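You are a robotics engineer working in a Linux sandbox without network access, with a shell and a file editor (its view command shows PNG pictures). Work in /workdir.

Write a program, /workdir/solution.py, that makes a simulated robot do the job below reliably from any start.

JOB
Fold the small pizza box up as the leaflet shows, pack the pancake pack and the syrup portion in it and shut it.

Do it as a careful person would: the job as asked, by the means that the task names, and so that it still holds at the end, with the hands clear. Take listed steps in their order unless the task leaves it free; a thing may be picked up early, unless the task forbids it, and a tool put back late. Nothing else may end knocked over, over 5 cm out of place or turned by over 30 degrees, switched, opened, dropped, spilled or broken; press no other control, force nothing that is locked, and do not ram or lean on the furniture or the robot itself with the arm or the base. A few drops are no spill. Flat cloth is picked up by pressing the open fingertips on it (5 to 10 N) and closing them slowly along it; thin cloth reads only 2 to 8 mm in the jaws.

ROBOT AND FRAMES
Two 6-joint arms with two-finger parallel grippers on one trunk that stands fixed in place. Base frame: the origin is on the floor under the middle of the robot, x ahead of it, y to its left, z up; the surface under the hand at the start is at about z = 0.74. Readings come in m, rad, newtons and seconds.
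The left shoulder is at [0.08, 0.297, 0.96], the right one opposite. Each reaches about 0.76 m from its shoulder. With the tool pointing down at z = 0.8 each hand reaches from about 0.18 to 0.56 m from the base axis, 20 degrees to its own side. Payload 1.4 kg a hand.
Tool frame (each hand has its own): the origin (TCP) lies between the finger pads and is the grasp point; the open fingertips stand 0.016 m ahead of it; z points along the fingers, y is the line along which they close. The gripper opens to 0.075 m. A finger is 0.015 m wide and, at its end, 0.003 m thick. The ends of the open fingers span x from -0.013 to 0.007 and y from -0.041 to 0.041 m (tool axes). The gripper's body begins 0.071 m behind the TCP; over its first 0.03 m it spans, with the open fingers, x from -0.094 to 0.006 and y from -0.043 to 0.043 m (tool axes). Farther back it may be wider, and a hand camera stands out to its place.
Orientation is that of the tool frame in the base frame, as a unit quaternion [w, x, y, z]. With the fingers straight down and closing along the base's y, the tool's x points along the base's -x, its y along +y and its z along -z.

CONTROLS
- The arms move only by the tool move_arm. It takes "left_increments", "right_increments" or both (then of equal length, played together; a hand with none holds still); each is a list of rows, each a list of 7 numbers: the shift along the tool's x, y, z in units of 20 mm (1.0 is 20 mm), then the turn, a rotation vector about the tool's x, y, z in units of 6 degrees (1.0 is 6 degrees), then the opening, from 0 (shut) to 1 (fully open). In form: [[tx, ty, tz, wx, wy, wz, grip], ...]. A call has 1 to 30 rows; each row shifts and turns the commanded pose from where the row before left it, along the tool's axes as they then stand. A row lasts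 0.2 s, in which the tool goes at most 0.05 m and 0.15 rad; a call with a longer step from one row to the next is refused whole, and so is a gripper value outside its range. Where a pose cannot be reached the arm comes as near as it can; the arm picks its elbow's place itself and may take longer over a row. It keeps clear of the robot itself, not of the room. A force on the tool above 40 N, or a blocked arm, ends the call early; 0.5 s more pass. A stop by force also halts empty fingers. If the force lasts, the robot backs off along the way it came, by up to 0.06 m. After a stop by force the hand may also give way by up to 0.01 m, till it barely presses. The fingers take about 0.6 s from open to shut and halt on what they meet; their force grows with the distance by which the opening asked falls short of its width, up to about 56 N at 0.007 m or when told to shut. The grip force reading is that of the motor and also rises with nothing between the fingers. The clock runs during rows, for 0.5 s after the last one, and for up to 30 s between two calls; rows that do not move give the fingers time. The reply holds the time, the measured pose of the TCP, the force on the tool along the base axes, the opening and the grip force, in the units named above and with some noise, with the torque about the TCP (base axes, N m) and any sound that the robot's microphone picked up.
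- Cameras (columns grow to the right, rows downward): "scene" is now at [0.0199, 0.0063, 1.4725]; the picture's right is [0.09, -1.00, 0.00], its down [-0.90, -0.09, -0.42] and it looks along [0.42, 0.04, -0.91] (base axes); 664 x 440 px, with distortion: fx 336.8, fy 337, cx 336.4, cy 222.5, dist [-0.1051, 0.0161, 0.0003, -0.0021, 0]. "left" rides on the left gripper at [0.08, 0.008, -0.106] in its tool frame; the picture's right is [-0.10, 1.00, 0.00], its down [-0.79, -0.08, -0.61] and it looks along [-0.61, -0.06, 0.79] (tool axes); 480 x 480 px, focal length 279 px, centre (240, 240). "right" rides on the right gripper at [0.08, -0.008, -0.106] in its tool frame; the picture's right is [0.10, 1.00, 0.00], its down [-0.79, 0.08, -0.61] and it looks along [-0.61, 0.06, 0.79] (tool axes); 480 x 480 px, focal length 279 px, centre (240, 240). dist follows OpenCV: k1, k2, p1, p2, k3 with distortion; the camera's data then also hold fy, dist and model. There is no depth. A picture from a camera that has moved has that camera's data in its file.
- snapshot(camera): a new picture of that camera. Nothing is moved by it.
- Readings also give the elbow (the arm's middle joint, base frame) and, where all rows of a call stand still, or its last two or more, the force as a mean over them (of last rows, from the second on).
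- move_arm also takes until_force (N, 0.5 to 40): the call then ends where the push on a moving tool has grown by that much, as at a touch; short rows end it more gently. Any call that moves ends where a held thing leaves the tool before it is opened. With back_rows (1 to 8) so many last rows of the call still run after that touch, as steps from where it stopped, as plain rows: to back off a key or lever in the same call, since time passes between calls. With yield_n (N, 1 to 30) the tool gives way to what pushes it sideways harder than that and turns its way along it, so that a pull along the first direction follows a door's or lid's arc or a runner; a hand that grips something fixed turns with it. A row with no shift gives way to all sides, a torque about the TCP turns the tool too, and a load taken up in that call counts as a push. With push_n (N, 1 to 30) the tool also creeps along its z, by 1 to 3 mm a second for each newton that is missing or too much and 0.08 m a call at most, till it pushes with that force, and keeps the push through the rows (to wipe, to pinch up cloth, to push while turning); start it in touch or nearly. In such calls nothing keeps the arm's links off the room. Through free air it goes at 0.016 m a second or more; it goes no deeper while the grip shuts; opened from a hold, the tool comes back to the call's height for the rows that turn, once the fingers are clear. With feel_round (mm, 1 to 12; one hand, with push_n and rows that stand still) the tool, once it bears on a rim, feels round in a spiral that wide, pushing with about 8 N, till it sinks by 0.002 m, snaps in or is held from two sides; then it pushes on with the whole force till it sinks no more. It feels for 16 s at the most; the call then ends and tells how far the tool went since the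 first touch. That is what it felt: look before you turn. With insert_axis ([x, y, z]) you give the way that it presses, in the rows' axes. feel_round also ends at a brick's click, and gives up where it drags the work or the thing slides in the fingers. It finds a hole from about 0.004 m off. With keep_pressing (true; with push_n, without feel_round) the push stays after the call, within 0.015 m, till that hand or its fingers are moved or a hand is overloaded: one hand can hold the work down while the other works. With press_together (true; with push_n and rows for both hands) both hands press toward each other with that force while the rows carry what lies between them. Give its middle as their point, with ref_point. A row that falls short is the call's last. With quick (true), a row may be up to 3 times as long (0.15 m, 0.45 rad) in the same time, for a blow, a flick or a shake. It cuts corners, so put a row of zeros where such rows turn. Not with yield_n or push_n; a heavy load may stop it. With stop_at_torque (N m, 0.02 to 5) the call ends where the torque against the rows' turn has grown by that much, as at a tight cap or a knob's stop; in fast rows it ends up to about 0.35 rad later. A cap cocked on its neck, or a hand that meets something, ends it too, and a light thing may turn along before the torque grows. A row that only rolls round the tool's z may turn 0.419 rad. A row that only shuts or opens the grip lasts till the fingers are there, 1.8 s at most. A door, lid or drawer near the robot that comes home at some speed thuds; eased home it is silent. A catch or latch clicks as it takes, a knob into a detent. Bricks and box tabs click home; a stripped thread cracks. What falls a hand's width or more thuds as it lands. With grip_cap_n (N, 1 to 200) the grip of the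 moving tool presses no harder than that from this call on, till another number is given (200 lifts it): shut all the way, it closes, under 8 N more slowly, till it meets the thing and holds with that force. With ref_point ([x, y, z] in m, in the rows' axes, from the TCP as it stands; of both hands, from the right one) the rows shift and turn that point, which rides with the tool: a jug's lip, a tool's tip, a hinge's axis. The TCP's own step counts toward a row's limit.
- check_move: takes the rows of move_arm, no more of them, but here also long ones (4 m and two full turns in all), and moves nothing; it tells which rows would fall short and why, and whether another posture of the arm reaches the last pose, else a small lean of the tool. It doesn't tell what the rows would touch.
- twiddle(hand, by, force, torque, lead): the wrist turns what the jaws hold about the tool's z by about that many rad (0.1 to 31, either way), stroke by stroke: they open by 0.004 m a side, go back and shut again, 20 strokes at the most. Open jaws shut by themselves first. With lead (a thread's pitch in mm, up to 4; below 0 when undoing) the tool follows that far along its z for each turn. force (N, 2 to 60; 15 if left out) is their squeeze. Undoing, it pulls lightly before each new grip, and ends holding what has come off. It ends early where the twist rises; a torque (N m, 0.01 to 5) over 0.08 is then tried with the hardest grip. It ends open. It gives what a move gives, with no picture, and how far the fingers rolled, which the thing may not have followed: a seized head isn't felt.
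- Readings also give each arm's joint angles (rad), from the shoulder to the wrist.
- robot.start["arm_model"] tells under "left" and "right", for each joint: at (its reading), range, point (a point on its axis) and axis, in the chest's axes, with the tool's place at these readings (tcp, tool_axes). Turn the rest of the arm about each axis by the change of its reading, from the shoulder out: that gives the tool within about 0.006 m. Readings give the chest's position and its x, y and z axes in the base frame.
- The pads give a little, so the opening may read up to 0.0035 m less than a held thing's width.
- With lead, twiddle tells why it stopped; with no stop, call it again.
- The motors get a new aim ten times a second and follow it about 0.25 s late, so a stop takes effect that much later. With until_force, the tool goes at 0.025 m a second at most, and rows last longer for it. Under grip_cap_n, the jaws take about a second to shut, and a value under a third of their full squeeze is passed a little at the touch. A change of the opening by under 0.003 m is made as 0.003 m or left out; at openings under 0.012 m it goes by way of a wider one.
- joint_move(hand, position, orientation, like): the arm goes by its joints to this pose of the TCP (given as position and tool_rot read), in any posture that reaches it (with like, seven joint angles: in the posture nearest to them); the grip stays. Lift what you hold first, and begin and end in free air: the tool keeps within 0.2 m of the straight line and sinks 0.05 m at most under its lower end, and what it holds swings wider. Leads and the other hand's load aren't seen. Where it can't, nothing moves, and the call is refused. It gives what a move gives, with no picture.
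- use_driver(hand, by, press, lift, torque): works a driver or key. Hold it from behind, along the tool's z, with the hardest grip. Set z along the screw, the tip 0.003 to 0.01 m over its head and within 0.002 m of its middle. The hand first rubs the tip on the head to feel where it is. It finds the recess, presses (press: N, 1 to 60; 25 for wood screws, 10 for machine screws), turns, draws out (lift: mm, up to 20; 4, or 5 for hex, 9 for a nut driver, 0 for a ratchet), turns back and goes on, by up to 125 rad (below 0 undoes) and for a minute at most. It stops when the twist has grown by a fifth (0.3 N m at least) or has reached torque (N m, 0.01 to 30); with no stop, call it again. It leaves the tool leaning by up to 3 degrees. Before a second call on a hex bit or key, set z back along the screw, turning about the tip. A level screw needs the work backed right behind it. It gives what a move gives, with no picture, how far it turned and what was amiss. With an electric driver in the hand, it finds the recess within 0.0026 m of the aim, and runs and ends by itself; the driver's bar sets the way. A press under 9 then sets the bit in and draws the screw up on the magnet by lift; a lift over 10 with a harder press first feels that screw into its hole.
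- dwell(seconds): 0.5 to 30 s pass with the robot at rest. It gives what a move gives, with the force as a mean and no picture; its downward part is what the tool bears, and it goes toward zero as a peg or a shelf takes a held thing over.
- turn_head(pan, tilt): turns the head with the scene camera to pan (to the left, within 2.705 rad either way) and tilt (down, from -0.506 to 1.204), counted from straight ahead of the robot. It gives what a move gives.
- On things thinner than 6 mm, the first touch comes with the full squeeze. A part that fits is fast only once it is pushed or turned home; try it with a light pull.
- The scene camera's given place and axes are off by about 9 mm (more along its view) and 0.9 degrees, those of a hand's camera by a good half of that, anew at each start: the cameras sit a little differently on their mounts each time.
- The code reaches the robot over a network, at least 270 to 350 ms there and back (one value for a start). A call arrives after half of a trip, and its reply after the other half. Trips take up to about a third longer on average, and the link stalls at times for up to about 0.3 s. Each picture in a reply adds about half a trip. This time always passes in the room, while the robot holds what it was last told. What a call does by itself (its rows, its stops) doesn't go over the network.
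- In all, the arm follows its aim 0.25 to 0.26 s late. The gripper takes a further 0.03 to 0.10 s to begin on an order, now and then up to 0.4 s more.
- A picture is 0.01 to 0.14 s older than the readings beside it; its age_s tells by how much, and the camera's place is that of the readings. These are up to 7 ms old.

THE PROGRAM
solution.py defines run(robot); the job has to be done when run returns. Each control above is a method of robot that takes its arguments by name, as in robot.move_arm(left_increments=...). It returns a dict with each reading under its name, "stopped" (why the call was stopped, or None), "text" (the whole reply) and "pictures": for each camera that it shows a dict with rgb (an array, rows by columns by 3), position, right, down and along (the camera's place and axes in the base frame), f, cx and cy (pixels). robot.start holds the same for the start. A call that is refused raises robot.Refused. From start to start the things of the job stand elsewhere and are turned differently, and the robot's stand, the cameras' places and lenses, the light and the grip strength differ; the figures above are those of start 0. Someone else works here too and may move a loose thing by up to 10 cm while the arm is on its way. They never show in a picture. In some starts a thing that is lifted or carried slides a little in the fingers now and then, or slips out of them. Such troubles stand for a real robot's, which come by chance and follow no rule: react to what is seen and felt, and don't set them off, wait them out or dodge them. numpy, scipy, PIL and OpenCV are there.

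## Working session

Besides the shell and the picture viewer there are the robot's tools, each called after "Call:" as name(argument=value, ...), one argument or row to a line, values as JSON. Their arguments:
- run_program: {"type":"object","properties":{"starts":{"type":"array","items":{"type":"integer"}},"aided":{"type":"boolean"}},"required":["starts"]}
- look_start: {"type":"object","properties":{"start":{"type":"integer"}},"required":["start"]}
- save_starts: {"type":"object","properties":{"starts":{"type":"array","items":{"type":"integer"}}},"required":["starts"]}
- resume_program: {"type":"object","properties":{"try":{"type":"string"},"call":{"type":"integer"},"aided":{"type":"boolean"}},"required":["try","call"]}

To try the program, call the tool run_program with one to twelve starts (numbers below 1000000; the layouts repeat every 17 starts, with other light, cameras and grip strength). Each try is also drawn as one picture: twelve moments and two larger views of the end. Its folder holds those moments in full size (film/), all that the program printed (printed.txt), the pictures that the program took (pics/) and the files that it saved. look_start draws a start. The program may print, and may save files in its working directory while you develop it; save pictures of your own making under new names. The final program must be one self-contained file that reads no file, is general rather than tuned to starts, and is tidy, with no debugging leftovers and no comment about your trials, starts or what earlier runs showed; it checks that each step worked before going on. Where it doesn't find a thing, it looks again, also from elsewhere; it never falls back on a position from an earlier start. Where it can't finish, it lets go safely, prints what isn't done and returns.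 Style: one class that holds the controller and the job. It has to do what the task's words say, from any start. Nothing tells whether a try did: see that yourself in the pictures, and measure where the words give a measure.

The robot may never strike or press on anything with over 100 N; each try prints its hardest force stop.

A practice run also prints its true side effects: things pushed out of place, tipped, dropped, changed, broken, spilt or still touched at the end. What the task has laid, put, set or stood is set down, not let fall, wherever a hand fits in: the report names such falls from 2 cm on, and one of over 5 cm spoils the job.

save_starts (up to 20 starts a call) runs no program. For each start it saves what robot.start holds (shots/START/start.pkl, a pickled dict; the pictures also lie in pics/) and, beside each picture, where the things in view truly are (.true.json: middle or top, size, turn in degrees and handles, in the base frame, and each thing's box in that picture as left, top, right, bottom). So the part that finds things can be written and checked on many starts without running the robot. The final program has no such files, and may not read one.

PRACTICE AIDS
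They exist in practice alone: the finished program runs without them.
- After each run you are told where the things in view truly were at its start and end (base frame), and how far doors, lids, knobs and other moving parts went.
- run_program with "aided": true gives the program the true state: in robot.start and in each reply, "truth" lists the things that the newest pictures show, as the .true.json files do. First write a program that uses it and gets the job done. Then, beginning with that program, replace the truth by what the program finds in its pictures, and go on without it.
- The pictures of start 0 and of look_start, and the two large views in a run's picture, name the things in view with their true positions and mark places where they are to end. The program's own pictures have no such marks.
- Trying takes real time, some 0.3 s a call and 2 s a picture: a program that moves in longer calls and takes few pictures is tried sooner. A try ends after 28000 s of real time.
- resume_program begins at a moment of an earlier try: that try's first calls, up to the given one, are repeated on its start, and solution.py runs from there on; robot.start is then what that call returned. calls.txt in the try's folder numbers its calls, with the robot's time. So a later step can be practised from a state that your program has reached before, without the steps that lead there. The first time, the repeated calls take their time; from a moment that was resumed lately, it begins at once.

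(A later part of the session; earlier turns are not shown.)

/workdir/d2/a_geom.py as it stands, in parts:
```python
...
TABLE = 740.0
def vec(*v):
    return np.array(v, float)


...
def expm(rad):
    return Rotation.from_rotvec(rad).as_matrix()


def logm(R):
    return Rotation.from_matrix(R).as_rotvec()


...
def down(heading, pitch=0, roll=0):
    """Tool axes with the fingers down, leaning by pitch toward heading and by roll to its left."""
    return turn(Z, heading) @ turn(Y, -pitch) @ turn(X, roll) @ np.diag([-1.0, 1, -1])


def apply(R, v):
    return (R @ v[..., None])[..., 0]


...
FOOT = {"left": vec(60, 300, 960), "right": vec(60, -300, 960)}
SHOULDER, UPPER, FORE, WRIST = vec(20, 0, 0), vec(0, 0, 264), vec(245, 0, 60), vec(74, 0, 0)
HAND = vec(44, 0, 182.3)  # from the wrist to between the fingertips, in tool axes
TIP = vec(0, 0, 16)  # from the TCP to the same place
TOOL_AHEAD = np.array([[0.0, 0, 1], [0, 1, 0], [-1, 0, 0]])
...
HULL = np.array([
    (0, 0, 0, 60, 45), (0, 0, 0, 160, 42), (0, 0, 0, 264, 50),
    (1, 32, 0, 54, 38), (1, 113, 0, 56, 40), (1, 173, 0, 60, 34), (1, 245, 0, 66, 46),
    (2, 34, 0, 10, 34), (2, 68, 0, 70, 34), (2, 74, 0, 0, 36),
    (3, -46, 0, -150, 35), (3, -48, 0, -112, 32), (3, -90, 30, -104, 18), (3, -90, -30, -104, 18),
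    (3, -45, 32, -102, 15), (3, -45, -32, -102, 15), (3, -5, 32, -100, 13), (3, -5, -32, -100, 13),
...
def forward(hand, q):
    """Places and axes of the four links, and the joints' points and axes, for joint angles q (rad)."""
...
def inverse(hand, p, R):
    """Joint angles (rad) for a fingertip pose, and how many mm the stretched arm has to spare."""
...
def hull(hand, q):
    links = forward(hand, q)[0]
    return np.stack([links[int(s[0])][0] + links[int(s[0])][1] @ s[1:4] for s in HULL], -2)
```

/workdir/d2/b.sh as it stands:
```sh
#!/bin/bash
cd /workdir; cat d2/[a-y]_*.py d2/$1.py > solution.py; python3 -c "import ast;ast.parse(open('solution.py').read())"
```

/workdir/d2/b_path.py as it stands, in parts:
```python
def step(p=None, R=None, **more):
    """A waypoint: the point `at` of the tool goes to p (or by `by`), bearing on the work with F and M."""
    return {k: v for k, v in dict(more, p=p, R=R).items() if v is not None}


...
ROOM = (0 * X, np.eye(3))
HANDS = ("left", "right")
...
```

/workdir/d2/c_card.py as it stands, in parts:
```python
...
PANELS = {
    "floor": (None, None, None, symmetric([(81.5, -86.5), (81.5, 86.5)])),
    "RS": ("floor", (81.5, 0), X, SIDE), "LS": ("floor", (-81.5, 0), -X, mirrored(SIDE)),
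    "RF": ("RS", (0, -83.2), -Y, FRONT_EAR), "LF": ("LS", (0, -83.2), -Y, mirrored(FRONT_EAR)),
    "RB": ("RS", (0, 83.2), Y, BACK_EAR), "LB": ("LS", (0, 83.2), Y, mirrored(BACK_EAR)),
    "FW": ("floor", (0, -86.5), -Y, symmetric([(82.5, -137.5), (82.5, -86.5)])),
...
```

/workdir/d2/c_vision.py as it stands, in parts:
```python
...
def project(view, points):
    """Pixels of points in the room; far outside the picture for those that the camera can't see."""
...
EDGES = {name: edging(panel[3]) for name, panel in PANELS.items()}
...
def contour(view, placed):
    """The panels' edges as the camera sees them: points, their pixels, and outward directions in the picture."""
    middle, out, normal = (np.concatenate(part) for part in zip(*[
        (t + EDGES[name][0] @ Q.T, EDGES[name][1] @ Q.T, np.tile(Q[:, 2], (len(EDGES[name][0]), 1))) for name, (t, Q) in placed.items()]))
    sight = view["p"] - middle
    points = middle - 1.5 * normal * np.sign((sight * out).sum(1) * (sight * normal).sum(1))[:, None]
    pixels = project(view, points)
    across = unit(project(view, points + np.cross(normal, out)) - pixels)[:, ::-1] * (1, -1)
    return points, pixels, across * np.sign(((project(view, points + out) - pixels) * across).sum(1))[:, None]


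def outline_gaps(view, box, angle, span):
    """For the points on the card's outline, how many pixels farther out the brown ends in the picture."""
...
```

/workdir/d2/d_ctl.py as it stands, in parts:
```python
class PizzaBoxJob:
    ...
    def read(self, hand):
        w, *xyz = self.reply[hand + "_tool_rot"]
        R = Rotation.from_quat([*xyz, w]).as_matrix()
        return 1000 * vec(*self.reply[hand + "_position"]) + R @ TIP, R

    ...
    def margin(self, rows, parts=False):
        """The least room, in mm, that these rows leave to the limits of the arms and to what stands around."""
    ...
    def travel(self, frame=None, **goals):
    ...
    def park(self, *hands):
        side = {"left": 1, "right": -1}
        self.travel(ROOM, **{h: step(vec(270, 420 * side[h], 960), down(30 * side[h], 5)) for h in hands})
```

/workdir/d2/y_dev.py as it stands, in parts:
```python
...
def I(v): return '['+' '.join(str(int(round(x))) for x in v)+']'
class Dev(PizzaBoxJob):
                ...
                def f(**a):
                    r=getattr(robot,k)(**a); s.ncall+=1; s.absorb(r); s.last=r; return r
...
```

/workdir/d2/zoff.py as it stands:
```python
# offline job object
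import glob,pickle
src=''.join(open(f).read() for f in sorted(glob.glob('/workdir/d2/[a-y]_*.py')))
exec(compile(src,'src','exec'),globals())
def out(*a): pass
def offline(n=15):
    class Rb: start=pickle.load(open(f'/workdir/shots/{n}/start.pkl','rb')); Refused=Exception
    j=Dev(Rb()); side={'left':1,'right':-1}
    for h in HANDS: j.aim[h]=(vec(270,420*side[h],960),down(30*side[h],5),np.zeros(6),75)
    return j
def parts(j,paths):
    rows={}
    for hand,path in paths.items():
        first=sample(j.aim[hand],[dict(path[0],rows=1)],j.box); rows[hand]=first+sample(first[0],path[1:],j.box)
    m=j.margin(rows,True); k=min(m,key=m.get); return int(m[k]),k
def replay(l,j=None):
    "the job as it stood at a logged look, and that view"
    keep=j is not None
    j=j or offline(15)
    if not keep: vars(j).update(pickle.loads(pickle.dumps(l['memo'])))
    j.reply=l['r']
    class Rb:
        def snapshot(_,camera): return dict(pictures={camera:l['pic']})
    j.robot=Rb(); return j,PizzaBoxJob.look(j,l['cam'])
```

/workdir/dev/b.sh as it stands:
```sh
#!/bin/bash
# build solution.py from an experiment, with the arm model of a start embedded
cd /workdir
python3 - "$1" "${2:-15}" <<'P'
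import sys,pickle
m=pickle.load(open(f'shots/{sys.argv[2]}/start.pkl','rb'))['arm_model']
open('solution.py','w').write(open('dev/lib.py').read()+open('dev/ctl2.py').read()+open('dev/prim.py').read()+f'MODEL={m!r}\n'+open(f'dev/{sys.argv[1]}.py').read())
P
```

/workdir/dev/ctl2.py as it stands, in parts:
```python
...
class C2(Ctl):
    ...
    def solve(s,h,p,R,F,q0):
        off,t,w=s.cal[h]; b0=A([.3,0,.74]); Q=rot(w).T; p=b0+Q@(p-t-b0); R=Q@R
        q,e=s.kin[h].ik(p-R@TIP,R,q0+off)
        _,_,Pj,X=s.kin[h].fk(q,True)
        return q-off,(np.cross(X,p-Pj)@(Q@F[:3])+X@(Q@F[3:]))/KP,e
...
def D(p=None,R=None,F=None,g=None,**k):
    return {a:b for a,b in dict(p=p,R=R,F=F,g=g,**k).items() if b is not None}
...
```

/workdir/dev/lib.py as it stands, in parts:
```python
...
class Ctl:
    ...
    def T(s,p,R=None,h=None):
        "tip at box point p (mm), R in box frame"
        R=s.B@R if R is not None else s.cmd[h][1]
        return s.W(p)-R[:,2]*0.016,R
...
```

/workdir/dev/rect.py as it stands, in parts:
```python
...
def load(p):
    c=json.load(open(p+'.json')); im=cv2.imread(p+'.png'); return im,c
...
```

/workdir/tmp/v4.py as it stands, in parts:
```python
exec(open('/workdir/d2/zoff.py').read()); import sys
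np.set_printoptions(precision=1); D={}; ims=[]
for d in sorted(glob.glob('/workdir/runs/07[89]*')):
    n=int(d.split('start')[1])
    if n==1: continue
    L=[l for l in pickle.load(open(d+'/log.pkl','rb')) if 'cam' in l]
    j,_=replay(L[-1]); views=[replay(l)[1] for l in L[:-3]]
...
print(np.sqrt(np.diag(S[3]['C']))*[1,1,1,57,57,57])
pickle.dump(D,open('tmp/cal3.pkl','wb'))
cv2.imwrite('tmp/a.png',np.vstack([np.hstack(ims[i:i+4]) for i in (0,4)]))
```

View /workdir/tmp/a.png

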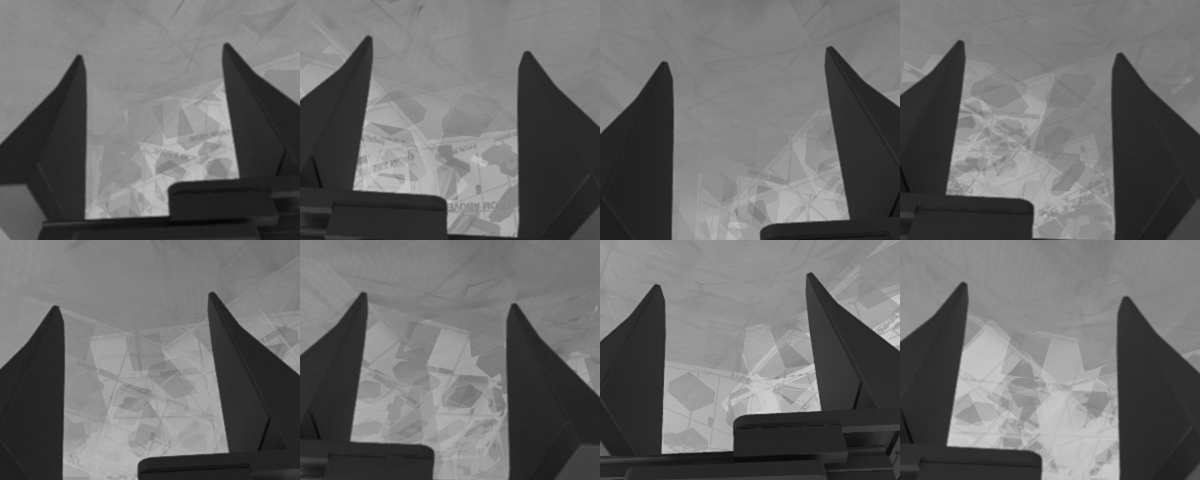

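```bash
cd /workdir; cat > tmp/v5.py <<'E'
exec(open('/workdir/d2/zoff.py').read()); import sys
np.set_printoptions(precision=2); D=pickle.load(open('tmp/cal3.pkl','rb'))
LENS=dict(f=279.,cx=240.,cy=240.)
def apex(light,guess):
    u,v=np.int32(guess)-32; w=cv2.resize(np.exp(light[v:v+64,u:u+64]),None,fx=4,fy=4,interpolation=cv2.INTER_CUBIC)
    dark=w<(np.percentile(w,2)+np.median(w))/2
    n,lab,st,_=cv2.connectedComponentsWithStats(np.uint8(dark)); r,c=np.nonzero(lab==1+st[1:,4].argmax()); top=r<r.min()+12
    return vec(u,v)+(vec(c[top].mean(),r[top].mean())+.5)/4-.5
B=[]
for n,d in D.items():
    for h in HANDS:
        S=[s for s in d['S'] if s['name']==h]; c,C=d['mount'][h]
        R=np.array([s['given'][1] for s in S])@C.T; q=inverse(h,np.array([s['given'][0] for s in S])-R@c,R)[0]
        tips=np.array([apex(d['bright'][h],project(dict(LENS,p=c,R=C),vec(4,sg*39,0))) for sg in(1,-1)])
        L,P,A=forward(h,q); pts=[(P[:,1]+P[:,2])/2,(P[:,2]+P[:,3])/2,P[:,4],L[3][0]+L[3][1]@vec(-30,0,-110)]
        g=np.stack([sum(m*(np.cross(pt-P[:,k],vec(0,0,-9.81e-3))*A[:,k]).sum(1) for m,pt,jj in zip([1.4,1.,.5,1.],pts,[1,2,3,5]) if jj>=k) for k in range(6)],1)
        W=np.array([np.linalg.cholesky(np.linalg.inv(s['C']*.25+np.diag(vec(*[.3]*3,*[.001]*3)**2))).T for s in S])
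        B.append(dict(n=n,h=h,q=q,g=g,c=c,C=C,tips=tips,p=np.array([s['p'] for s in S]),R=np.array([s['R'] for s in S]),W=W,w=d['w'][h],o=d['box'][0]))
PR=np.r_[.03,.03,.03,.06,.06,.06,[3.5]*3,[.006]*3,[3]*3,[.005]*3,[.02]*6,[.02]*12]
def res(x,y,b,mode,raw=False):
    x=x*PR; q=b['q']+x[:6]
    if 'sag' in mode: q=q+y[3:9]*b['g']*.01
    if 'lash' in mode: q=q+y[9:15]*np.tanh(b['g']/.05)*.01
    if 'gain' in mode: q=q+x[18:24]*b['q']
    if 'own' in mode: q=q+x[24:30]*np.tanh(b['g']/.05)*.5+x[30:36]*b['g']*vec(1,.1,.1,.5,1,1)
    p,R=forward(b['h'],q)[0][3]
    c=b['c']+b['C']@x[6:9]; C=b['C']@expm(x[9:12])
    cp,cR=p+R@c,R@C
    if 'stand' in mode: Q=expm(x[15:18]); cp=b['o']+(cp-b['o'])@Q.T+x[12:15]; cR=Q@cR
    else: Q=expm(x[17]*Z*.4); cp=b['o']+(cp-b['o'])@Q.T+x[12:15]*(.12,.12,0); cR=Q@cR
    if 'geo' in mode: cp=cp+y[15:18]*(1,1 if b['h']=='left' else -1,1)+R@y[18:21]
    e=np.c_[cp-b['p'],logm(cR@b['R'].swapaxes(1,2))]
    t=project(dict(LENS,p=c,R=C),np.array([vec(4+y[0],sg*(b['w']/2+1.5+y[1]),y[2]) for sg in(1,-1)]))-b['tips']
    if raw: return np.c_[e[:,:3]+np.cross(e[:,3:],p-cp),np.degrees(e[:,3:])],t
    return np.r_[apply(b['W'],e).ravel(),t.ravel()/.5,x/PR]
for mode in sys.argv[1:]:
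    xs=[np.zeros(36) for b in B]; y=np.zeros(21)
    for it in range(4):
        H=np.eye(21)/100; H[:3,:3]=np.diag([.1,1,1]); G=-H@y; K=[]
        for b,x in zip(B,xs):
            r=res(x,y,b,mode); Jx=np.array([(res(x+1e-4*e,y,b,mode)-r)/1e-4 for e in np.eye(36)]).T; Jy=np.array([(res(x,y+1e-4*e,b,mode)-r)/1e-4 for e in np.eye(21)]).T
            P=np.linalg.pinv(Jx); N=np.eye(len(r))-Jx@P; H+=Jy.T@N@Jy; G-=Jy.T@N@r; K.append((P,r,Jy))
        dy=np.linalg.solve(H,G); y=y+dy; xs=[x-P@(r+Jy@dy) for x,(P,r,Jy) in zip(xs,K)]
    E=np.concatenate([res(x,y,b,mode,True)[0] for b,x in zip(B,xs)]); T=np.array([res(x,y,b,mode,True)[1].ravel() for b,x in zip(B,xs)]); Xs=np.array(xs)*PR
    print('==',mode,'chi2 %.0f'%sum((res(x,y,b,mode)**2).sum() for b,x in zip(B,xs)),'of',E.size+T.size,'tip rms',E.std(0),'px',T.std(0))
    print('  y',y[:3],y[3:9],y[9:15],y[15:])
    print('  slip mean',np.degrees(Xs[:,:6].mean(0)),'sd',np.degrees(Xs[:,:6].std(0)),'skew',Xs[:,6:9].mean(0),Xs[:,6:9].std(0),np.degrees(Xs[:,9:12].std(0)))
    if 'stand' in mode: print('  stand',Xs[:,12:15].std(0),np.degrees(Xs[:,15:18].std(0)))
E
python3 tmp/v5.py - sag 'sag lash' 'sag geo' 'sag stand' 'sag gain' 'sag lash own'
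```

```text
== - chi2 10746 of 1504 tip rms [1.32 1.32 1.28 0.2  0.34 0.17] px [1.09 0.82 1.06 0.85]
  y [ 2.46 -0.82 -4.42] [0. 0. 0. 0. 0. 0.] [0. 0. 0. 0. 0. 0.] [0. 0. 0. 0. 0. 0.]
  slip mean [ 0.12 -0.13  0.63 -0.36  0.03 -0.23] sd [0.67 0.67 0.94 2.14 1.65 2.83] skew [-0.33  0.49  2.  ] [3.21 2.97 5.4 ] [0.38 0.29 0.41]
== sag chi2 8746 of 1504 tip rms [1.2  1.21 1.27 0.2  0.29 0.18] px [1.04 0.79 1.03 0.74]
  y [ 3.75 -1.19 -4.17] [ 0.    0.06  0.22  0.82 -0.5   0.46] [0. 0. 0. 0. 0. 0.] [0. 0. 0. 0. 0. 0.]
  slip mean [ 0.13 -0.35 -0.45  0.05  0.01 -0.23] sd [0.67 0.67 0.93 2.14 1.65 2.81] skew [-0.37 -0.97  2.72] [3.18 2.95 5.32] [0.38 0.3  0.41]
== sag lash chi2 8659 of 1504 tip rms [1.19 1.21 1.25 0.2  0.29 0.17] px [1.05 0.79 1.03 0.75]
  y [ 3.84 -1.15 -4.14] [ 0.    0.06  0.07  0.68 -1.38  6.94] [ 0.   -0.63 -0.09  0.12  0.23 -0.55] [0. 0. 0. 0. 0. 0.]
  slip mean [ 0.13 -0.   -0.   -0.01  0.01 -0.23] sd [0.68 0.67 0.94 2.14 1.65 2.81] skew [-0.37 -0.94  2.55] [3.19 2.95 5.33] [0.37 0.3  0.41]
== sag geo chi2 8281 of 1504 tip rms [1.19 1.13 1.26 0.19 0.29 0.18] px [1.03 0.78 1.05 0.8 ]
  y [ 4.06 -1.11 -4.76] [ 0.    0.16  0.09  0.96 -0.21  1.07] [0. 0. 0. 0. 0. 0.] [ 2.79 -1.4  -2.45 -0.37 -0.38 -0.04]
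  slip mean [ 0.16 -1.41  0.26  0.26  0.   -0.1 ] sd [0.68 0.67 0.91 2.13 1.66 2.81] skew [-0.49 -0.86  1.8 ] [3.17 2.98 5.26] [0.37 0.29 0.4 ]
== sag stand chi2 2648 of 1504 tip rms [0.76 0.87 0.74 0.13 0.24 0.13] px [0.88 0.67 0.73 0.57]
  y [ 1.45  0.12 -1.02] [0.   0.14 0.16 0.86 0.19 2.21] [0. 0. 0. 0. 0. 0.] [0. 0. 0. 0. 0. 0.]
  slip mean [ 0.04 -0.9   0.18  0.07  0.02 -0.23] sd [0.52 0.26 0.39 1.89 1.63 2.86] skew [-0.42 -0.78  1.97] [3.3  3.03 5.5 ] [0.38 0.3  0.35]
  stand [6.84 3.32 2.12] [0.29 0.23 0.25]
== sag gain chi2 4887 of 1504 tip rms [0.88 1.01 1.01 0.19 0.27 0.18] px [1.03 0.68 0.88 0.56]
  y [ 3.36 -1.19 -5.37] [ 0.   -0.1   0.23  1.45 -2.61 -1.53] [0. 0. 0. 0. 0. 0.] [0. 0. 0. 0. 0. 0.]
  slip mean [ 0.12  0.53 -0.75 -0.43  0.   -0.21] sd [0.81 1.24 1.99 2.15 1.66 2.83] skew [-0.39 -0.35  1.98] [3.21 3.01 5.29] [0.4  0.3  0.41]
== sag lash own chi2 6109 of 1504 tip rms [1.06 1.14 1.01 0.21 0.33 0.18] px [1.   0.62 1.02 0.6 ]
  y [ 3.73 -1.12 -4.29] [ 0.    0.02 -0.13  0.46 -1.45  7.68] [ 0.   -0.28  0.88  0.18  0.21 -0.62] [0. 0. 0. 0. 0. 0.]
  slip mean [ 0.12 -0.    0.   -0.06  0.01 -0.23] sd [0.66 1.43 1.22 2.14 1.64 2.8 ] skew [-0.4  -0.68  2.43] [3.23 2.92 5.24] [0.35 0.32 0.41]
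```

```bash
cd /workdir; sed -i 's/\[3\]\*3,\[.005\]\*3/[10]*3,[.01]*3/' tmp/v5.py; cat >> tmp/v5.py <<'E'
    if mode==sys.argv[1]:
        np.set_printoptions(precision=1)
        for i in range(0,len(B),2): print(B[i]['n'],*[(Xs[k,12:15],np.degrees(Xs[k,15:18]),'%.1f'%np.degrees(Xs[k,0]),int((res(xs[k],y,B[k],mode)**2).sum())) for k in(i,i+1)])
        np.set_printoptions(precision=2)
E
python3 tmp/v5.py 'sag stand' 'stand' 'sag stand gain' 'sag stand own lash' | sed 's/array//g'
```

```text
== sag stand chi2 2275 of 1504 tip rms [0.75 0.86 0.72 0.13 0.24 0.12] px [0.88 0.67 0.74 0.56]
  y [ 1.38  0.16 -0.92] [0.   0.14 0.21 0.85 0.76 2.55] [0. 0. 0. 0. 0. 0.] [0. 0. 0. 0. 0. 0.]
  slip mean [-0.   -0.61  0.12  0.03  0.02 -0.24] sd [0.43 0.28 0.39 1.88 1.63 2.87] skew [-0.42 -0.79  1.93] [3.31 3.02 5.5 ] [0.38 0.3  0.35]
  stand [7.67 3.9  2.51] [0.2  0.26 0.13]
11 (([ 7.8, -4.9,  3.9]), ([-0.1, -0.5, -0.1]), '-0.7', 77) (([10.6,  0.9,  2.5]), ([-0.3, -1. ,  0.2]), '0.0', 100)
15 (([13. ,  2.6,  3.4]), ([ 0.2, -1.2, -0.1]), '0.8', 89) (([-18.2,  -2.6,   0.9]), ([ 0. , -0.4, -0.3]), '0.3', 177)
2 (([1.2, 1.7, 4.5]), ([ 0.2, -0.9, -0. ]), '0.4', 72) (([-5.6,  3.4,  0.9]), ([ 0. , -0.6, -0.2]), '0.1', 83)
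0 (([7.2, 2.8, 1.2]), ([ 0.5, -0.9, -0.1]), '0.3', 96) (([6.7, 2.5, 1.2]), ([-0. , -0.8,  0.2]), '0.3', 72)
10 (([15.4, -6.6,  1.8]), ([-0.2, -0.8, -0. ]), '-0.4', 68) (([1.7, 5.9, 6.8]), ([ 0.3, -0.8,  0. ]), '0.9', 89)
13 (([13.3, -2.8, -0.9]), ([-0. ,  0. , -0.2]), '-0.7', 52) (([1.9, 1.4, 4.1]), ([-0.2, -1. ,  0. ]), '0.2', 107)
16 (([-0.4, -3.8,  1.9]), ([-0.1, -0.8,  0.1]), '-0.2', 52) (([-1.2,  0.5,  5.9]), ([ 0. , -1.1,  0. ]), '0.4', 100)
3 (([ 6.2, -0. ,  3.2]), ([ 0.3, -0.7, -0.1]), '0.2', 65) (([-0.4,  7.5,  0.6]), ([ 0.2, -0.5, -0.2]), '-0.2', 50)
4 (([10.1, -6.2,  1.6]), ([ 0.1, -0.9, -0.1]), '-0.6', 76) (([9.7, 1.8, 0.9]), ([-0.2, -0.6,  0.2]), '0.2', 86)
5 (([-1.6, -0.5,  3.3]), ([ 0.1, -0.7,  0. ]), '0.1', 100) (([ 0.2, -2.7,  3.7]), ([-0.3, -0.4, -0. ]), '-0.9', 118)
6 (([14. , -3.1, -3.2]), ([ 0.2, -0.4, -0.1]), '-0.2', 48) (([12. ,  2.1,  4.1]), ([-0.2, -1. ,  0.2]), '-0.5', 61)
7 (([17.9, -9.1,  2.5]), ([ 0. , -0.5, -0.1]), '-0.4', 54) (([3.6, 0.5, 3.8]), ([-0. , -0.8,  0.1]), '0.1', 49)
8 (([-1.8,  1.4,  5.5]), ([ 0.2, -0.8,  0. ]), '0.1', 77) (([12.1,  4.5,  1.6]), ([-0.1, -0.6,  0.1]), '-0.1', 83)
9 (([3.2, 2.9, 1.5]), ([ 0.5, -0.8, -0.1]), '0.4', 65) (([-3. ,  4.5, 10.3]), ([-0.1, -1. , -0.1]), '0.3', 95)
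== stand chi2 3516 of 1504 tip rms [0.84 0.91 0.81 0.16 0.29 0.13] px [0.96 0.7  0.73 0.67]
  y [-0.    0.66 -0.78] [0. 0. 0. 0. 0. 0.] [0. 0. 0. 0. 0. 0.] [0. 0. 0. 0. 0. 0.]
  slip mean [-0.   -0.19  1.24 -0.69  0.04 -0.24] sd [0.45 0.4  0.52 1.89 1.62 2.89] skew [-0.4   0.62  1.12] [3.35 3.06 5.56] [0.39 0.29 0.35]
  stand [7.68 3.7  2.88] [0.35 0.32 0.13]
== sag stand gain chi2 1833 of 1504 tip rms [0.71 0.83 0.69 0.13 0.22 0.12] px [0.87 0.5  0.69 0.41]
  y [ 0.93  0.18 -2.13] [ 0.   -0.01  0.03  1.76 -0.93  0.89] [0. 0. 0. 0. 0. 0.] [0. 0. 0. 0. 0. 0.]
  slip mean [ 0.02  0.01  0.7  -0.47  0.03 -0.24] sd [0.51 0.61 0.61 1.95 1.63 2.89] skew [-0.43  0.09  1.15] [3.31 3.04 5.48] [0.38 0.29 0.34]
  stand [7.33 3.88 3.64] [0.28 0.28 0.13]
== sag stand own lash chi2 1858 of 1504 tip rms [0.71 0.84 0.67 0.13 0.23 0.12] px [0.88 0.54 0.74 0.45]
  y [ 1.35  0.26 -0.79] [ 0.    0.14 -0.15  0.61 -0.1   8.8 ] [ 0.   -1.44  1.91  0.18  0.14 -0.55] [0. 0. 0. 0. 0. 0.]
  slip mean [-0.02 -0.    0.   -0.01  0.02 -0.26] sd [0.43 0.78 0.37 1.86 1.62 2.87] skew [-0.45 -0.7   1.69] [3.31 2.99 5.45] [0.36 0.28 0.35]
  stand [7.43 3.77 4.27] [0.29 0.33 0.13]
```

```bash
cd /workdir; python3 - <<'E'
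s=open('tmp/v5.py').read()
i=s.index('PR=np.r_')
open('tmp/v6.py','w').write(s[:i]+'''
NM=['q%d'%i for i in range(1,7)]+['cx','cy','cz','cwx','cwy','cwz']+[l+a for l in('foot','sh','up','fo','wr','ha') for a in 'xyz']+['t%d%s'%(i,a) for i in(0,2,3,4,5) for a in 'xyz']+['g%d'%i for i in range(1,7)]+['s%d'%i for i in range(1,7)]+['gx','gy','gw']
PR=np.r_[.03,.03,.03,.06,.06,.06,[3.5]*3,[.006]*3,[5]*18,[.005]*15,[.02]*6,.01,.002,.002,.01,.01,.01,.4,.4,.002]; N=len(PR)
def res(x,y,b,raw=False):
    x=x*PR+y[3:]*SH; q=b['q']*(1+x[45:51])+x[:6]+x[51:57]*b['g']; d=x[12:30].reshape(6,3); t=expm(x[30:45].reshape(5,3))
    ab=lambda a,i:expm(q[:,i,None]*a)
    tr=t[0]@ab(Z,0); up=tr@t[1]@ab(Y,1); fo=up@t[2]@ab(Y,2); wr=fo@t[3]@ab(Y,3); R=wr@t[4]@ab(Z,4)@ab(X,5)@TOOL_AHEAD
    p=FOOT[b['h']]+d[0]*(1,1 if b['h']=='left' else -1,1)+tr@(SHOULDER+d[1])+up@(UPPER+d[2])+fo@(FORE+d[3])+wr@(WRIST+d[4])+R@(HAND+d[5])
    c=b['c']+b['C']@x[6:9]; C=b['C']@expm(x[9:12]); cp,cR=p+R@c,R@C
    Q=expm(x[59]*Z); cp=b['o']+(cp-b['o'])@Q.T+vec(*x[57:59],0); cR=Q@cR
    e=np.c_[cp-b['p'],logm(cR@b['R'].swapaxes(1,2))]
    t=project(dict(LENS,p=c,R=C),np.array([vec(4+y[0],sg*(b['w']/2+1.5+y[1]),y[2]) for sg in(1,-1)]))-b['tips']
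    if raw: return np.c_[e[:,:3]+np.cross(e[:,3:],p-cp),np.degrees(e[:,3:])],t
    return np.r_[apply(b['W'],e).ravel(),t.ravel()/.5]
SH=PR*np.array([n[0]=='s' and n!='sh' and len(n)==2 or 0 for n in NM])*3+PR*.3
xs=[np.zeros(N) for b in B]; y=np.zeros(N+3)
for it in range(3):
    Ls=[]
    for b,x in zip(B,xs):
        r=res(x,y,b); Jx=np.array([(res(x+1e-4*e,y,b)-r)/1e-4 for e in np.eye(N)]).T; Jy=np.c_[np.array([(res(x,y+1e-4*e,b)-r)/1e-4 for e in np.eye(N+3)[:3]]).T,Jx/PR*SH]
        Ls.append((r-Jx@x-Jy@y,Jx,Jy))
    s2=np.ones(N) if it==0 else s2; nv=1 if it==0 else nv
    for em in range(1 if it==0 else 150):
        H=np.eye(N+3)*.5; G=0
        for r,Jx,Jy in Ls: Ci=np.linalg.inv(nv*np.eye(len(r))+(Jx*s2)@Jx.T); H+=Jy.T@Ci@Jy; G-=Jy.T@Ci@r
        y=np.linalg.solve(H,G); xs=[]; gam=0; rs=0; nn=0
        for r,Jx,Jy in Ls:
            P=np.linalg.inv(Jx.T@Jx/nv+np.diag(1/s2)); x=-P@Jx.T@(r+Jy@y)/nv; xs.append(x); gam=gam+1-np.diag(P)/s2; rs+=((r+Jy@y+Jx@x)**2).sum(); nn+=len(r)
        if it: s2=np.maximum((np.array(xs)**2).sum(0)/np.maximum(gam,1e-6),1e-5); s2[57:]=1; nv=rs/(nn-gam.sum())
E=np.concatenate([res(x,y,b,True)[0] for b,x in zip(B,xs)]); T=np.array([res(x,y,b,True)[1].ravel() for b,x in zip(B,xs)])
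print('noise',nv,E.std(0),T.std(0),y[:3])
U=np.array([1 if (6<=i<9 or 12<=i<30 or i in(57,58)) else 57.3 for i in range(N)])
print(' '.join('%s %.2f(%.2f)'%(n,s,m) for n,s,m in zip(NM,s2**.5*PR*U,y[3:]*SH*U) if s>.05 or abs(m)>.15))
''')
E
time python3 tmp/v6.py
```

```text
noise 1.1395916858287953 [0.66 0.76 0.66 0.13 0.22 0.12] [0.3  0.27 0.28 0.29] [ 0.75  0.17 -1.37]
q1 0.09(0.11) q2 0.01(-0.28) q3 0.01(0.42) q4 1.77(0.17) q5 1.56(-0.00) q6 2.75(-0.09) cx 3.20(-0.41) cy 3.07(-0.26) cz 5.64(1.24) cwx 0.38(-0.08) cwy 0.30(0.05) cwz 0.20(-0.01) footx 7.75(2.28) footy 3.11(-2.65) footz 0.02(-3.06) shx 0.88(-0.08) shy 0.02(-0.37) shz 0.02(-3.14) upx 0.02(-1.26) upy 0.02(-0.23) upz 0.02(-1.17) fox 0.89(-2.35) foy 0.02(-0.24) foz 0.02(-1.37) wrx 0.02(-1.07) wry 0.02(-0.23) wrz 0.54(1.51) hax 0.88(0.12) hay 1.06(-0.25) haz 0.52(-0.75) t0x 0.16(-0.00) t0y 0.12(-0.83) t0z 0.34(0.00) t2z 0.35(0.00) t4y 0.12(0.00) t5y 0.56(0.01) t5z 0.43(0.00) g1 0.07(-0.10) g2 0.00(-0.34) g4 0.00(0.62) g5 0.05(-0.77) s3 0.05(-0.12) s4 0.00(1.01) s5 0.00(-0.64) s6 0.00(1.56) gx 0.40(0.01) gy 0.40(0.02) gw 0.11(-0.03)
real	0m7.874s
user	0m7.732s
sys	0m0.279s
```

```bash
cd /workdir; python3 - <<'E'
s=open('tmp/v6.py').read()
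s=s.replace("xs=[np.zeros(N) for b in B]","""keep=sys.argv[1].split(); sh=sys.argv[2].split()
SH=SH*3*np.array([n in sh for n in NM]); PR=np.where([n in keep or n[0]=='c' or n in('gx','gy','gw') for n in NM],PR,1e-9)
xs=[np.zeros(N) for b in B]""").replace("Jx/PR*SH]","np.array([(res(x,y+1e-4*e,b)-r)/1e-4 if k else 0*r for e,k in zip(np.eye(N+3)[3:],SH)]).T]")
s+='''print('loglik',sum(-.5*(r+Jy@y)@np.linalg.solve(nv*np.eye(len(r))+(Jx*s2)@Jx.T,r+Jy@y)-.5*np.linalg.slogdet(nv*np.eye(len(r))+(Jx*s2)@Jx.T)[1] for r,Jx,Jy in Ls))'''
open('tmp/v7.py','w').write(s)
E
K="q1 q2 q3 q4 q5 q6 footx footy footz"
python3 tmp/v7.py "$K" "q2 q3 q4 footx footy footz"; python3 tmp/v7.py "$K" "q2 q3 q4 footx footy footz s2 s3 s4 s5 s6";  python3 tmp/v7.py "$K" "footx footy footz s2 s3 s4 s5 s6"; python3 tmp/v7.py "$K t5y t5z hax hay haz" "q2 q3 q4 footx footy footz s2 s3 s4 s5 s6"; python3 tmp/v7.py "$K t5y t5z hax hay haz" "q2 q3 q4 footx footy footz s2 s3 s4 s5 s6 t0y"
```

```text
noise 4.576438016113034 [0.99 0.97 1.14 0.19 0.33 0.17] [1.12 0.82 0.93 0.78] [ 1.06  0.12 -2.2 ]
q1 0.48(0.00) q2 0.16(-0.43) q3 0.25(1.28) q4 1.78(-0.65) q5 1.65(0.00) q6 2.81(0.00) cx 3.18(0.00) cy 3.07(0.00) cz 5.68(0.00) cwx 0.39(0.00) cwy 0.16(0.00) cwz 0.34(0.00) footx 8.06(2.53) footy 2.69(-3.00) footz 0.02(0.23) gx 0.40(0.00) gy 0.40(0.00) gw 0.11(0.00)
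loglik -2683.536707096594
noise 3.3470815776886207 [0.86 0.96 1.05 0.19 0.27 0.17] [0.95 0.74 0.93 0.64] [ 2.38 -0.41 -2.66]
q1 0.47(0.00) q2 0.14(-1.55) q3 0.21(0.33) q4 1.82(0.27) q5 1.66(0.00) q6 2.81(0.00) cx 3.15(0.00) cy 3.05(0.00) cz 5.85(0.00) cwx 0.38(0.00) cwy 0.22(0.00) cwz 0.36(0.00) footx 8.09(1.90) footy 2.73(-2.43) footz 0.67(-2.75) s4 0.00(0.57) s6 0.00(0.54) gx 0.40(0.00) gy 0.40(0.00) gw 0.11(0.00)
loglik -2506.7018310313933
noise 3.601393298287414 [0.86 0.97 1.1  0.19 0.27 0.17] [1.03 0.77 0.9  0.65] [ 2.29 -0.3  -2.  ]
q1 0.47(0.00) q2 0.21(0.00) q3 0.25(0.00) q4 1.85(0.00) q5 1.65(0.00) q6 2.80(0.00) cx 3.16(0.00) cy 3.12(0.00) cz 5.95(0.00) cwx 0.37(0.00) cwy 0.20(0.00) cwz 0.36(0.00) footx 8.12(1.24) footy 2.68(-1.83) footz 0.54(1.75) s3 0.00(0.15) s4 0.00(0.31) s6 0.00(0.73) gx 0.40(0.00) gy 0.40(0.00) gw 0.11(0.00)
loglik -2556.6741539896902
noise 2.8329055627907525 [0.79 0.9  0.96 0.18 0.27 0.17] [0.48 0.47 0.5  0.49] [ 1.45  0.09 -1.15]
q1 0.48(0.00) q2 0.01(-1.65) q3 0.25(0.37) q4 1.72(0.21) q5 1.14(0.00) q6 2.67(0.00) cx 3.16(0.00) cy 3.11(0.00) cz 5.89(0.00) cwx 0.38(0.00) cwy 0.35(0.00) cwz 0.05(0.00) footx 7.96(2.05) footy 2.82(-2.46) footz 1.10(-2.93) hax 0.70(0.00) hay 1.27(0.00) haz 0.32(0.00) t5y 0.84(0.00) t5z 1.21(0.00) s4 0.00(0.58) s6 0.00(0.59) gx 0.40(0.00) gy 0.40(0.00) gw 0.11(0.00)
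loglik -2457.371372315785
noise 1.5281027141295334 [0.7  0.82 0.75 0.14 0.25 0.13] [0.31 0.31 0.29 0.32] [ 1.3   0.19 -0.73]
q1 0.48(0.00) q2 0.01(-0.58) q3 0.28(0.21) q4 1.84(-0.21) q5 1.55(0.00) q6 2.73(0.00) cx 3.19(0.00) cy 3.17(0.00) cz 5.95(0.00) cwx 0.37(0.00) cwy 0.30(0.00) cwz 0.19(0.00) footx 8.09(1.99) footy 2.98(-2.17) footz 1.51(-2.15) hax 0.85(0.00) hay 1.15(0.00) haz 0.88(0.00) t0y 0.00(-0.94) t5y 0.95(0.00) s4 0.00(0.50) s5 0.00(0.65) s6 0.00(1.59) gx 0.40(0.00) gy 0.40(0.00) gw 0.11(0.00)
loglik -2142.9020766933663
```

```bash
cd /workdir; cat > tmp/v8.py <<'E'
exec(open('/workdir/d2/zoff.py').read()); import sys
np.set_printoptions(precision=2); D=pickle.load(open('tmp/cal3.pkl','rb'))
P0=np.concatenate([EDGES[n][0] for n in PANELS]); O0=np.concatenate([EDGES[n][1] for n in PANELS]); N0=[n for n in PANELS for _ in EDGES[n][0]]
key=[(n.replace('L','R') if n[0]=='L' and n!='LID' else n,round(abs(o[0]),2),round(o[1],2),round(p@o)) for n,p,o in zip(N0,P0,O0)]; keys=sorted(set(key)); K=np.array([keys.index(k) for k in key]); M=len(keys)
H=np.zeros((M+2,M+2)); G=np.zeros(M+2); cnt=np.zeros(M); bias=[]
for d in sorted(glob.glob('/workdir/runs/07[89]*')):
    n=int(d.split('start')[1])
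    if n==1: continue
    L=[l for l in pickle.load(open(d+'/log.pkl','rb')) if 'cam' in l]; box=D[n]['box']; flat=dict.fromkeys(PANELS,0.)
    for l,s in list(zip(L,D[n]['S']))[1:]:
        v=replay(l)[1]; v.update(p=s['p'],R=s['R'])
        pts,ac,gap,vis,f=outline_gaps(v,box,flat,3); f&=np.abs(gap)<2.5
        loc=(pts-v['p'])@v['R']; pull=v['f']/loc[:,2:]*np.c_[ac,-(ac*loc[:,:2]).sum(1)/loc[:,2]]@v['R'].T
        Jp=np.c_[-pull,-np.cross(pts-v['p'],pull),np.ones(len(pts))][f]; Js=np.zeros((len(pts),M+2)); Js[np.arange(len(pts)),K]=(pull*(O0@box[1].T)).sum(1)
        low=pts[:,2]<TABLE+1; Js[:,M]=pull[:,2]*low; Js[:,M+1]=pull[:,2]*~low; Js=Js[f]
        Nn=np.eye(f.sum())-Jp@np.linalg.solve(Jp.T@Jp+np.diag([1e-6]*6+[4]),Jp.T); H+=Js.T@Nn@Js; G+=Js.T@Nn@gap[f]; np.add.at(cnt,K[f],1)
x=np.linalg.solve(H+np.eye(M+2)*2,G); sd=np.diag(np.linalg.inv(H+np.eye(M+2)*2))**.5
for k,a,c,s in zip(keys,x,cnt,sd):
    if c>150: print(*k,'%.2f +-%.2f'%(a,s),int(c),end=' | ')
print('low,top',x[M:])
E
python3 tmp/v8.py
```

```text
FL 0.0 1.0 343 -0.30 +-0.33 1216 | FL 0.97 0.25 144 0.58 +-0.14 926 | IW 0.0 -1.0 193 -0.69 +-0.29 847 | IW 0.0 -1.0 196 -0.76 +-0.29 1028 | IW 1.0 -0.06 87 -0.07 +-0.09 1679 | LID 0.0 1.0 301 0.14 +-0.30 179 | LID 1.0 0.0 77 0.44 +-0.10 295 | RB 0.0 1.0 142 -0.13 +-0.22 1036 | RB 0.88 0.48 174 -0.42 +-0.17 818 | RB 1.0 0.0 130 -0.37 +-0.12 1650 | RF 0.0 -1.0 142 0.23 +-0.26 1105 | RF 0.88 -0.48 174 -0.32 +-0.20 579 | RF 1.0 0.0 130 -0.43 +-0.12 1264 | RS 1.0 0.0 132 -0.53 +-0.12 7320 | RW 0.35 0.94 301 0.23 +-0.29 1145 | RW 0.6 -0.8 -65 0.08 +-0.17 314 | RW 0.81 -0.59 -13 -0.24 +-0.13 800 | RW 0.9 -0.43 25 0.11 +-0.11 988 | RW 1.0 0.0 119 0.07 +-0.11 2664 | low,top [ 0.5 -0.5]
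```

```bash
cd /workdir; sed -i 's/points = middle - 1.5 \* normal/points = middle - normal/' d2/c_vision.py; sed -i 's/132\.5/132.1/g; s/130\.5/130.2/g; s/-193)/-192.4)/g; s/-196)/-195.4)/g' d2/c_card.py; python3 tmp/v4.py >/dev/null; K="q1 q2 q3 q4 q5 q6 footx footy footz t5y hax hay haz"; python3 tmp/v7.py "$K" "q2 q3 q4 footx footy footz s2 s3 s4 s5 s6"; python3 tmp/v7.py "$K" "q2 q3 q4 footx footy footz s2 s3 s4 s5 s6 t0y t0x"; python3 tmp/v7.py "$K" "footx footy footz s2 s3 s4 s5 s6 t0y"; python3 tmp/v7.py "$K" "footx footy footz q2 q3 q4 t0y"; python3 tmp/v6.py
```

```text
noise 2.3543446628335127 [0.63 0.61 0.71 0.14 0.18 0.16] [0.4  0.43 0.39 0.42] [ 1.54 -0.02 -1.01]
q1 0.48(0.00) q2 0.12(-1.51) q3 0.28(0.25) q4 1.75(0.25) q5 1.66(0.00) q6 2.69(0.00) cx 3.16(0.00) cy 3.13(0.00) cz 6.10(0.00) cwx 0.38(0.00) cwy 0.33(0.00) cwz 0.12(0.00) footx 8.10(2.30) footy 2.86(-2.58) footz 1.06(-2.45) hax 0.78(0.00) hay 1.21(0.00) haz 0.53(0.00) t5y 0.44(0.00) s4 0.00(0.57) s6 0.00(0.79) gx 0.40(0.00) gy 0.40(0.00) gw 0.11(0.00)
loglik -2360.8000824861806
noise 1.1951006947473597 [0.53 0.53 0.47 0.09 0.15 0.12] [0.25 0.27 0.23 0.28] [ 1.34  0.09 -0.53]
q1 0.48(0.00) q2 0.01(-0.46) q3 0.29(0.08) q4 1.81(-0.04) q5 1.56(0.00) q6 2.75(0.00) cx 3.20(0.00) cy 3.21(0.00) cz 6.16(0.00) cwx 0.37(0.00) cwy 0.29(0.00) cwz 0.21(0.00) footx 8.14(2.26) footy 3.02(-2.32) footz 1.52(-1.60) hax 0.88(0.00) hay 1.12(0.00) haz 0.79(0.00) t0y 0.00(-0.89) t5y 0.71(0.00) s4 0.00(0.49) s5 0.00(0.67) s6 0.00(1.74) gx 0.40(0.00) gy 0.40(0.00) gw 0.11(0.00)
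loglik -2009.6017980693289
noise 1.2114137303907146 [0.54 0.54 0.48 0.09 0.15 0.12] [0.25 0.27 0.22 0.28] [ 1.32  0.11 -0.48]
q1 0.48(0.00) q2 0.07(0.00) q3 0.30(0.00) q4 1.82(0.00) q5 1.55(0.00) q6 2.75(0.00) cx 3.20(0.00) cy 3.21(0.00) cz 6.16(0.00) cwx 0.37(0.00) cwy 0.29(0.00) cwz 0.21(0.00) footx 8.17(2.13) footy 2.99(-2.19) footz 1.51(-0.29) hax 0.89(0.00) hay 1.13(0.00) haz 0.87(0.00) t0y 0.00(-0.93) t5y 0.60(0.00) s3 0.00(0.16) s4 0.00(0.42) s5 0.00(0.69) s6 0.00(1.80) gx 0.40(0.00) gy 0.40(0.00) gw 0.11(0.00)
loglik -2018.4541445947305
noise 2.815522574073609 [0.7  0.63 0.63 0.14 0.22 0.13] [0.42 0.43 0.35 0.43] [ 0.32  0.38 -1.29]
q1 0.48(0.00) q2 0.15(0.17) q3 0.33(1.07) q4 1.78(-0.55) q5 1.57(0.00) q6 2.70(0.00) cx 3.18(0.00) cy 3.14(0.00) cz 5.83(0.00) cwx 0.41(0.00) cwy 0.30(0.00) cwz 0.12(0.00) footx 8.13(2.27) footy 2.87(-2.22) footz 0.88(-1.00) hax 0.74(0.00) hay 1.13(0.00) haz 1.18(0.00) t0y 0.00(-0.61) gx 0.40(0.00) gy 0.40(0.00) gw 0.11(0.00)
loglik -2463.0695882553023
noise 0.7412979169307987 [0.46 0.46 0.35 0.08 0.12 0.11] [0.2  0.21 0.19 0.22] [ 0.71  0.12 -1.46]
q1 0.06(0.06) q2 0.11(0.03) q3 0.01(0.33) q4 1.79(0.35) q5 1.61(0.02) q6 2.76(-0.08) cx 3.20(-0.39) cy 3.04(-0.27) cz 5.69(1.33) cwx 0.38(-0.11) cwy 0.29(0.04) cwz 0.22(-0.01) footx 7.88(2.69) footy 3.19(-2.91) footz 0.12(-3.85) shx 0.81(-0.93) shy 0.02(-0.36) shz 0.20(-3.92) upx 0.49(-0.47) upy 0.02(-0.19) fox 0.70(-2.85) foy 0.02(-0.19) foz 0.02(-1.25) wrx 0.02(-1.55) wry 0.02(-0.19) wrz 0.21(0.61) hax 0.90(-0.04) hay 1.04(-0.26) haz 0.62(-0.80) t0x 0.13(-0.03) t0y 0.17(-0.77) t0z 0.30(0.00) t2x 0.00(-0.15) t2z 0.39(0.00) t3x 0.05(0.02) t4y 0.05(0.00) t5y 0.20(0.01) t5z 0.26(0.00) g1 0.06(-0.14) g2 0.00(-0.54) g4 0.00(0.49) g5 0.00(-0.98) s3 0.06(-0.13) s4 0.00(0.89) s5 0.00(-0.94) s6 0.00(1.72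) gx 0.40(0.02) gy 0.40(0.02) gw 0.11(-0.03)
```

```bash
cd /workdir; sed -i 's/zip(\[1.4,1.,.5,1.\],pts/zip([0,0,0,1.],pts/' tmp/v7.py; sed -i 's/if s>.05 or abs(m)>.15/if s>.05 or abs(m)>.03/' tmp/v7.py;  K="q1 q2 q3 q4 q5 q6 footx footy footz hax hay haz"; python3 tmp/v7.py "$K" "footx footy s3 s4 s5 s6 t0y";  python3 tmp/v7.py "$K" "footx footy footz q2 q3 q4 s2 s3 s4 s5 s6 t0y"; python3 tmp/v7.py "$K t5y" "footx footy s3 s4 s5 s6 t0y"; python3 - <<'E'
import pickle,glob
L=pickle.load(open(glob.glob('/workdir/runs/079_start1')[0]+'/log.pkl','rb'))
for l in L[-2:]: print(l['n'],l['memo']['command']['left'][0],l['r']['left_joint angles'],l['r']['left_position'],l['r']['left_tool_rot'],[v for k,v in l['r'].items() if 'reach' in k])
E
```

```text
noise 1.4543123804589886 [0.59 0.57 0.57 0.09 0.15 0.12] [0.26 0.3  0.22 0.3 ] [ 1.25  0.09 -0.31]
q1 0.49(0.00) q2 0.79(0.00) q3 0.36(0.00) q4 1.93(0.00) q5 1.55(0.00) q6 2.74(0.00) cx 3.19(0.00) cy 3.20(0.00) cz 6.27(0.00) cwx 0.38(0.00) cwy 0.28(0.00) cwz 0.20(0.00) footx 8.22(1.35) footy 2.94(-1.69) footz 2.35(0.00) hax 0.90(0.00) hay 1.14(0.00) haz 1.17(0.00) t0y 0.00(-0.89) s3 0.00(0.29) s4 0.00(0.22) s5 0.00(0.63) s6 0.00(1.65) gx 0.40(0.00) gy 0.40(0.00) gw 0.11(0.00)
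loglik -2170.57104492382
noise 1.320670539612956 [0.58 0.54 0.51 0.1  0.15 0.12] [0.24 0.29 0.22 0.29] [ 1.26  0.1  -0.55]
q1 0.48(0.00) q2 0.15(-0.51) q3 0.31(0.56) q4 1.84(-0.07) q5 1.55(0.00) q6 2.74(0.00) cx 3.19(0.00) cy 3.17(0.00) cz 6.17(0.00) cwx 0.38(0.00) cwy 0.29(0.00) cwz 0.20(0.00) footx 8.26(2.03) footy 2.95(-2.12) footz 1.30(-0.75) hax 0.89(0.00) hay 1.13(0.00) haz 1.08(0.00) t0y 0.00(-0.88) s2 0.00(0.25) s3 0.00(0.05) s4 0.00(0.53) s5 0.00(0.64) s6 0.00(1.72) gx 0.40(0.00) gy 0.40(0.00) gw 0.11(0.00)
loglik -2061.92258270444
noise 1.4383520491148936 [0.58 0.57 0.57 0.09 0.15 0.12] [0.27 0.3  0.22 0.3 ] [ 1.34  0.06 -0.2 ]
q1 0.49(0.00) q2 0.71(0.00) q3 0.37(0.00) q4 1.91(0.00) q5 1.55(0.00) q6 2.74(0.00) cx 3.19(0.00) cy 3.26(0.00) cz 6.33(0.00) cwx 0.38(0.00) cwy 0.28(0.00) cwz 0.20(0.00) footx 8.12(1.18) footy 2.94(-1.62) footz 2.38(0.00) hax 0.88(0.00) hay 1.14(0.00) haz 1.09(0.00) t0y 0.00(-0.89) t5y 0.84(0.00) s3 0.00(0.30) s4 0.00(0.22) s5 0.00(0.63) s6 0.00(1.66) gx 0.40(0.00) gy 0.40(0.00) gw 0.11(0.00)
loglik -2169.3054212923876
18 [259.47221572 -73.80995452 821.31708902] [1.248, 0.555, 0.0, 1.768, 0.478, 1.93, -0.07] [0.2493, -0.0733, 0.8306] [0.237, 0.57, 0.785, 0.053] []
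20 [209.32956278 -59.20691548 847.83532847] [1.281, 0.592, 0.0, 1.653, 0.665, 1.984, 0.066] [0.2377, -0.0704, 0.8415] [0.216, 0.535, 0.812, 0.089] ["row 3 (row 3: the arm would meet the robot's body; short by 0.003 m and 0.035 rad)"]
```

```bash
cd /workdir; cat > tmp/v9.py <<'E'
exec(open('/workdir/d2/zoff.py').read())
R=[]
for d in sorted(glob.glob('/workdir/runs/07[89]*')):
    for l in pickle.load(open(d+'/log.pkl','rb')):
        if 'tag' in l:
            j=offline(15); j.reply=l['r']
            for h in HANDS:
                b=hull(h,inverse(h,*j.read(h))[0]); g=np.hypot(b[:,0],b[:,1])-HULL[:,4]; i=g.argmin()
                R.append((int(g[i]),d[-7:],l['n'],h,i,I(b[i]),any('reach' in k for k in l['r']),int((np.hypot(np.maximum(b[:,0]-156,0),np.maximum(b[:,2]-865,0))-HULL[:,4])[3:].min())))
for r in sorted(R)[:12]: print(*r)
E
python3 tmp/v9.py; ls runs/079_start1/film | head -20
```

```text
78 start13 24 right 2 [113 -62 1101] False 38
103 start13 26 right 18 [117 -53 946] False 56
104 _start1 20 left 4 [143 22 1152] True 31
105 start10 30 right 18 [131 5 937] False 46
112 _start1 18 left 4 [149 35 1148] False 20
114 start11 17 left 18 [131 50 937] False 47
115 _start1 17 left 4 [151 36 1145] True 17
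125 _start9 28 right 18 [143 -48 939] False 48
130 _start1 7 left 18 [154 24 948] False 58
133 _start1 15 left 4 [156 76 1145] False 45
144 start13 22 right 6 [188 -31 1048] False 45
145 _start5 30 right 18 [151 -79 939] False 49
00_0s.png
01_7s.png
02_7s.png
03_9s.png
04_17s.png
05_17s.png
06_25s.png
07_25s.png
08_33s.png
09_39s.png
10_39s.png
11_43s.png
```

```bash
cd /workdir; cat > d2/e2.py <<'E'
def experiment(j):
    j.travel(ROOM,left=step(vec(330,100,900),down(-35,10))); j.park('right'); rng=np.random.default_rng(1); D=[]
    p0,R0=j.command['left']
    while len(D)<260:
        p=vec(rng.uniform(180,330),rng.uniform(-200,300),rng.uniform(745,950)); v=p-FOOT['left']
        R=down(np.degrees(np.arctan2(v[1],v[0]))+rng.uniform(-90,90),rng.uniform(-20,45),rng.uniform(-40,40))
        m=j.margin({'left':[(p,R)]},True); q=inverse('left',p,R)[0]; b=hull('left',q); g=(np.hypot(b[:,0],b[:,1])-HULL[:,4]).min()
        if min(m['left','reach'],m['left','joints'],m['arms']-40)<12 or m['left','plate']<-10 or (m['left','plate']>50 and g>110): continue
        row=np.r_[R0.T@(p-R@TIP-p0+R0@TIP)/20,np.degrees(logm(R0.T@R))/6,1]
        r=j.robot.check_move(left_increments=[row.tolist()]); D.append((p,R,r['text']))
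    pickle.dump(D,open('probe.pkl','wb'))
E
d2/b.sh e2
```

```text
(no output)
```

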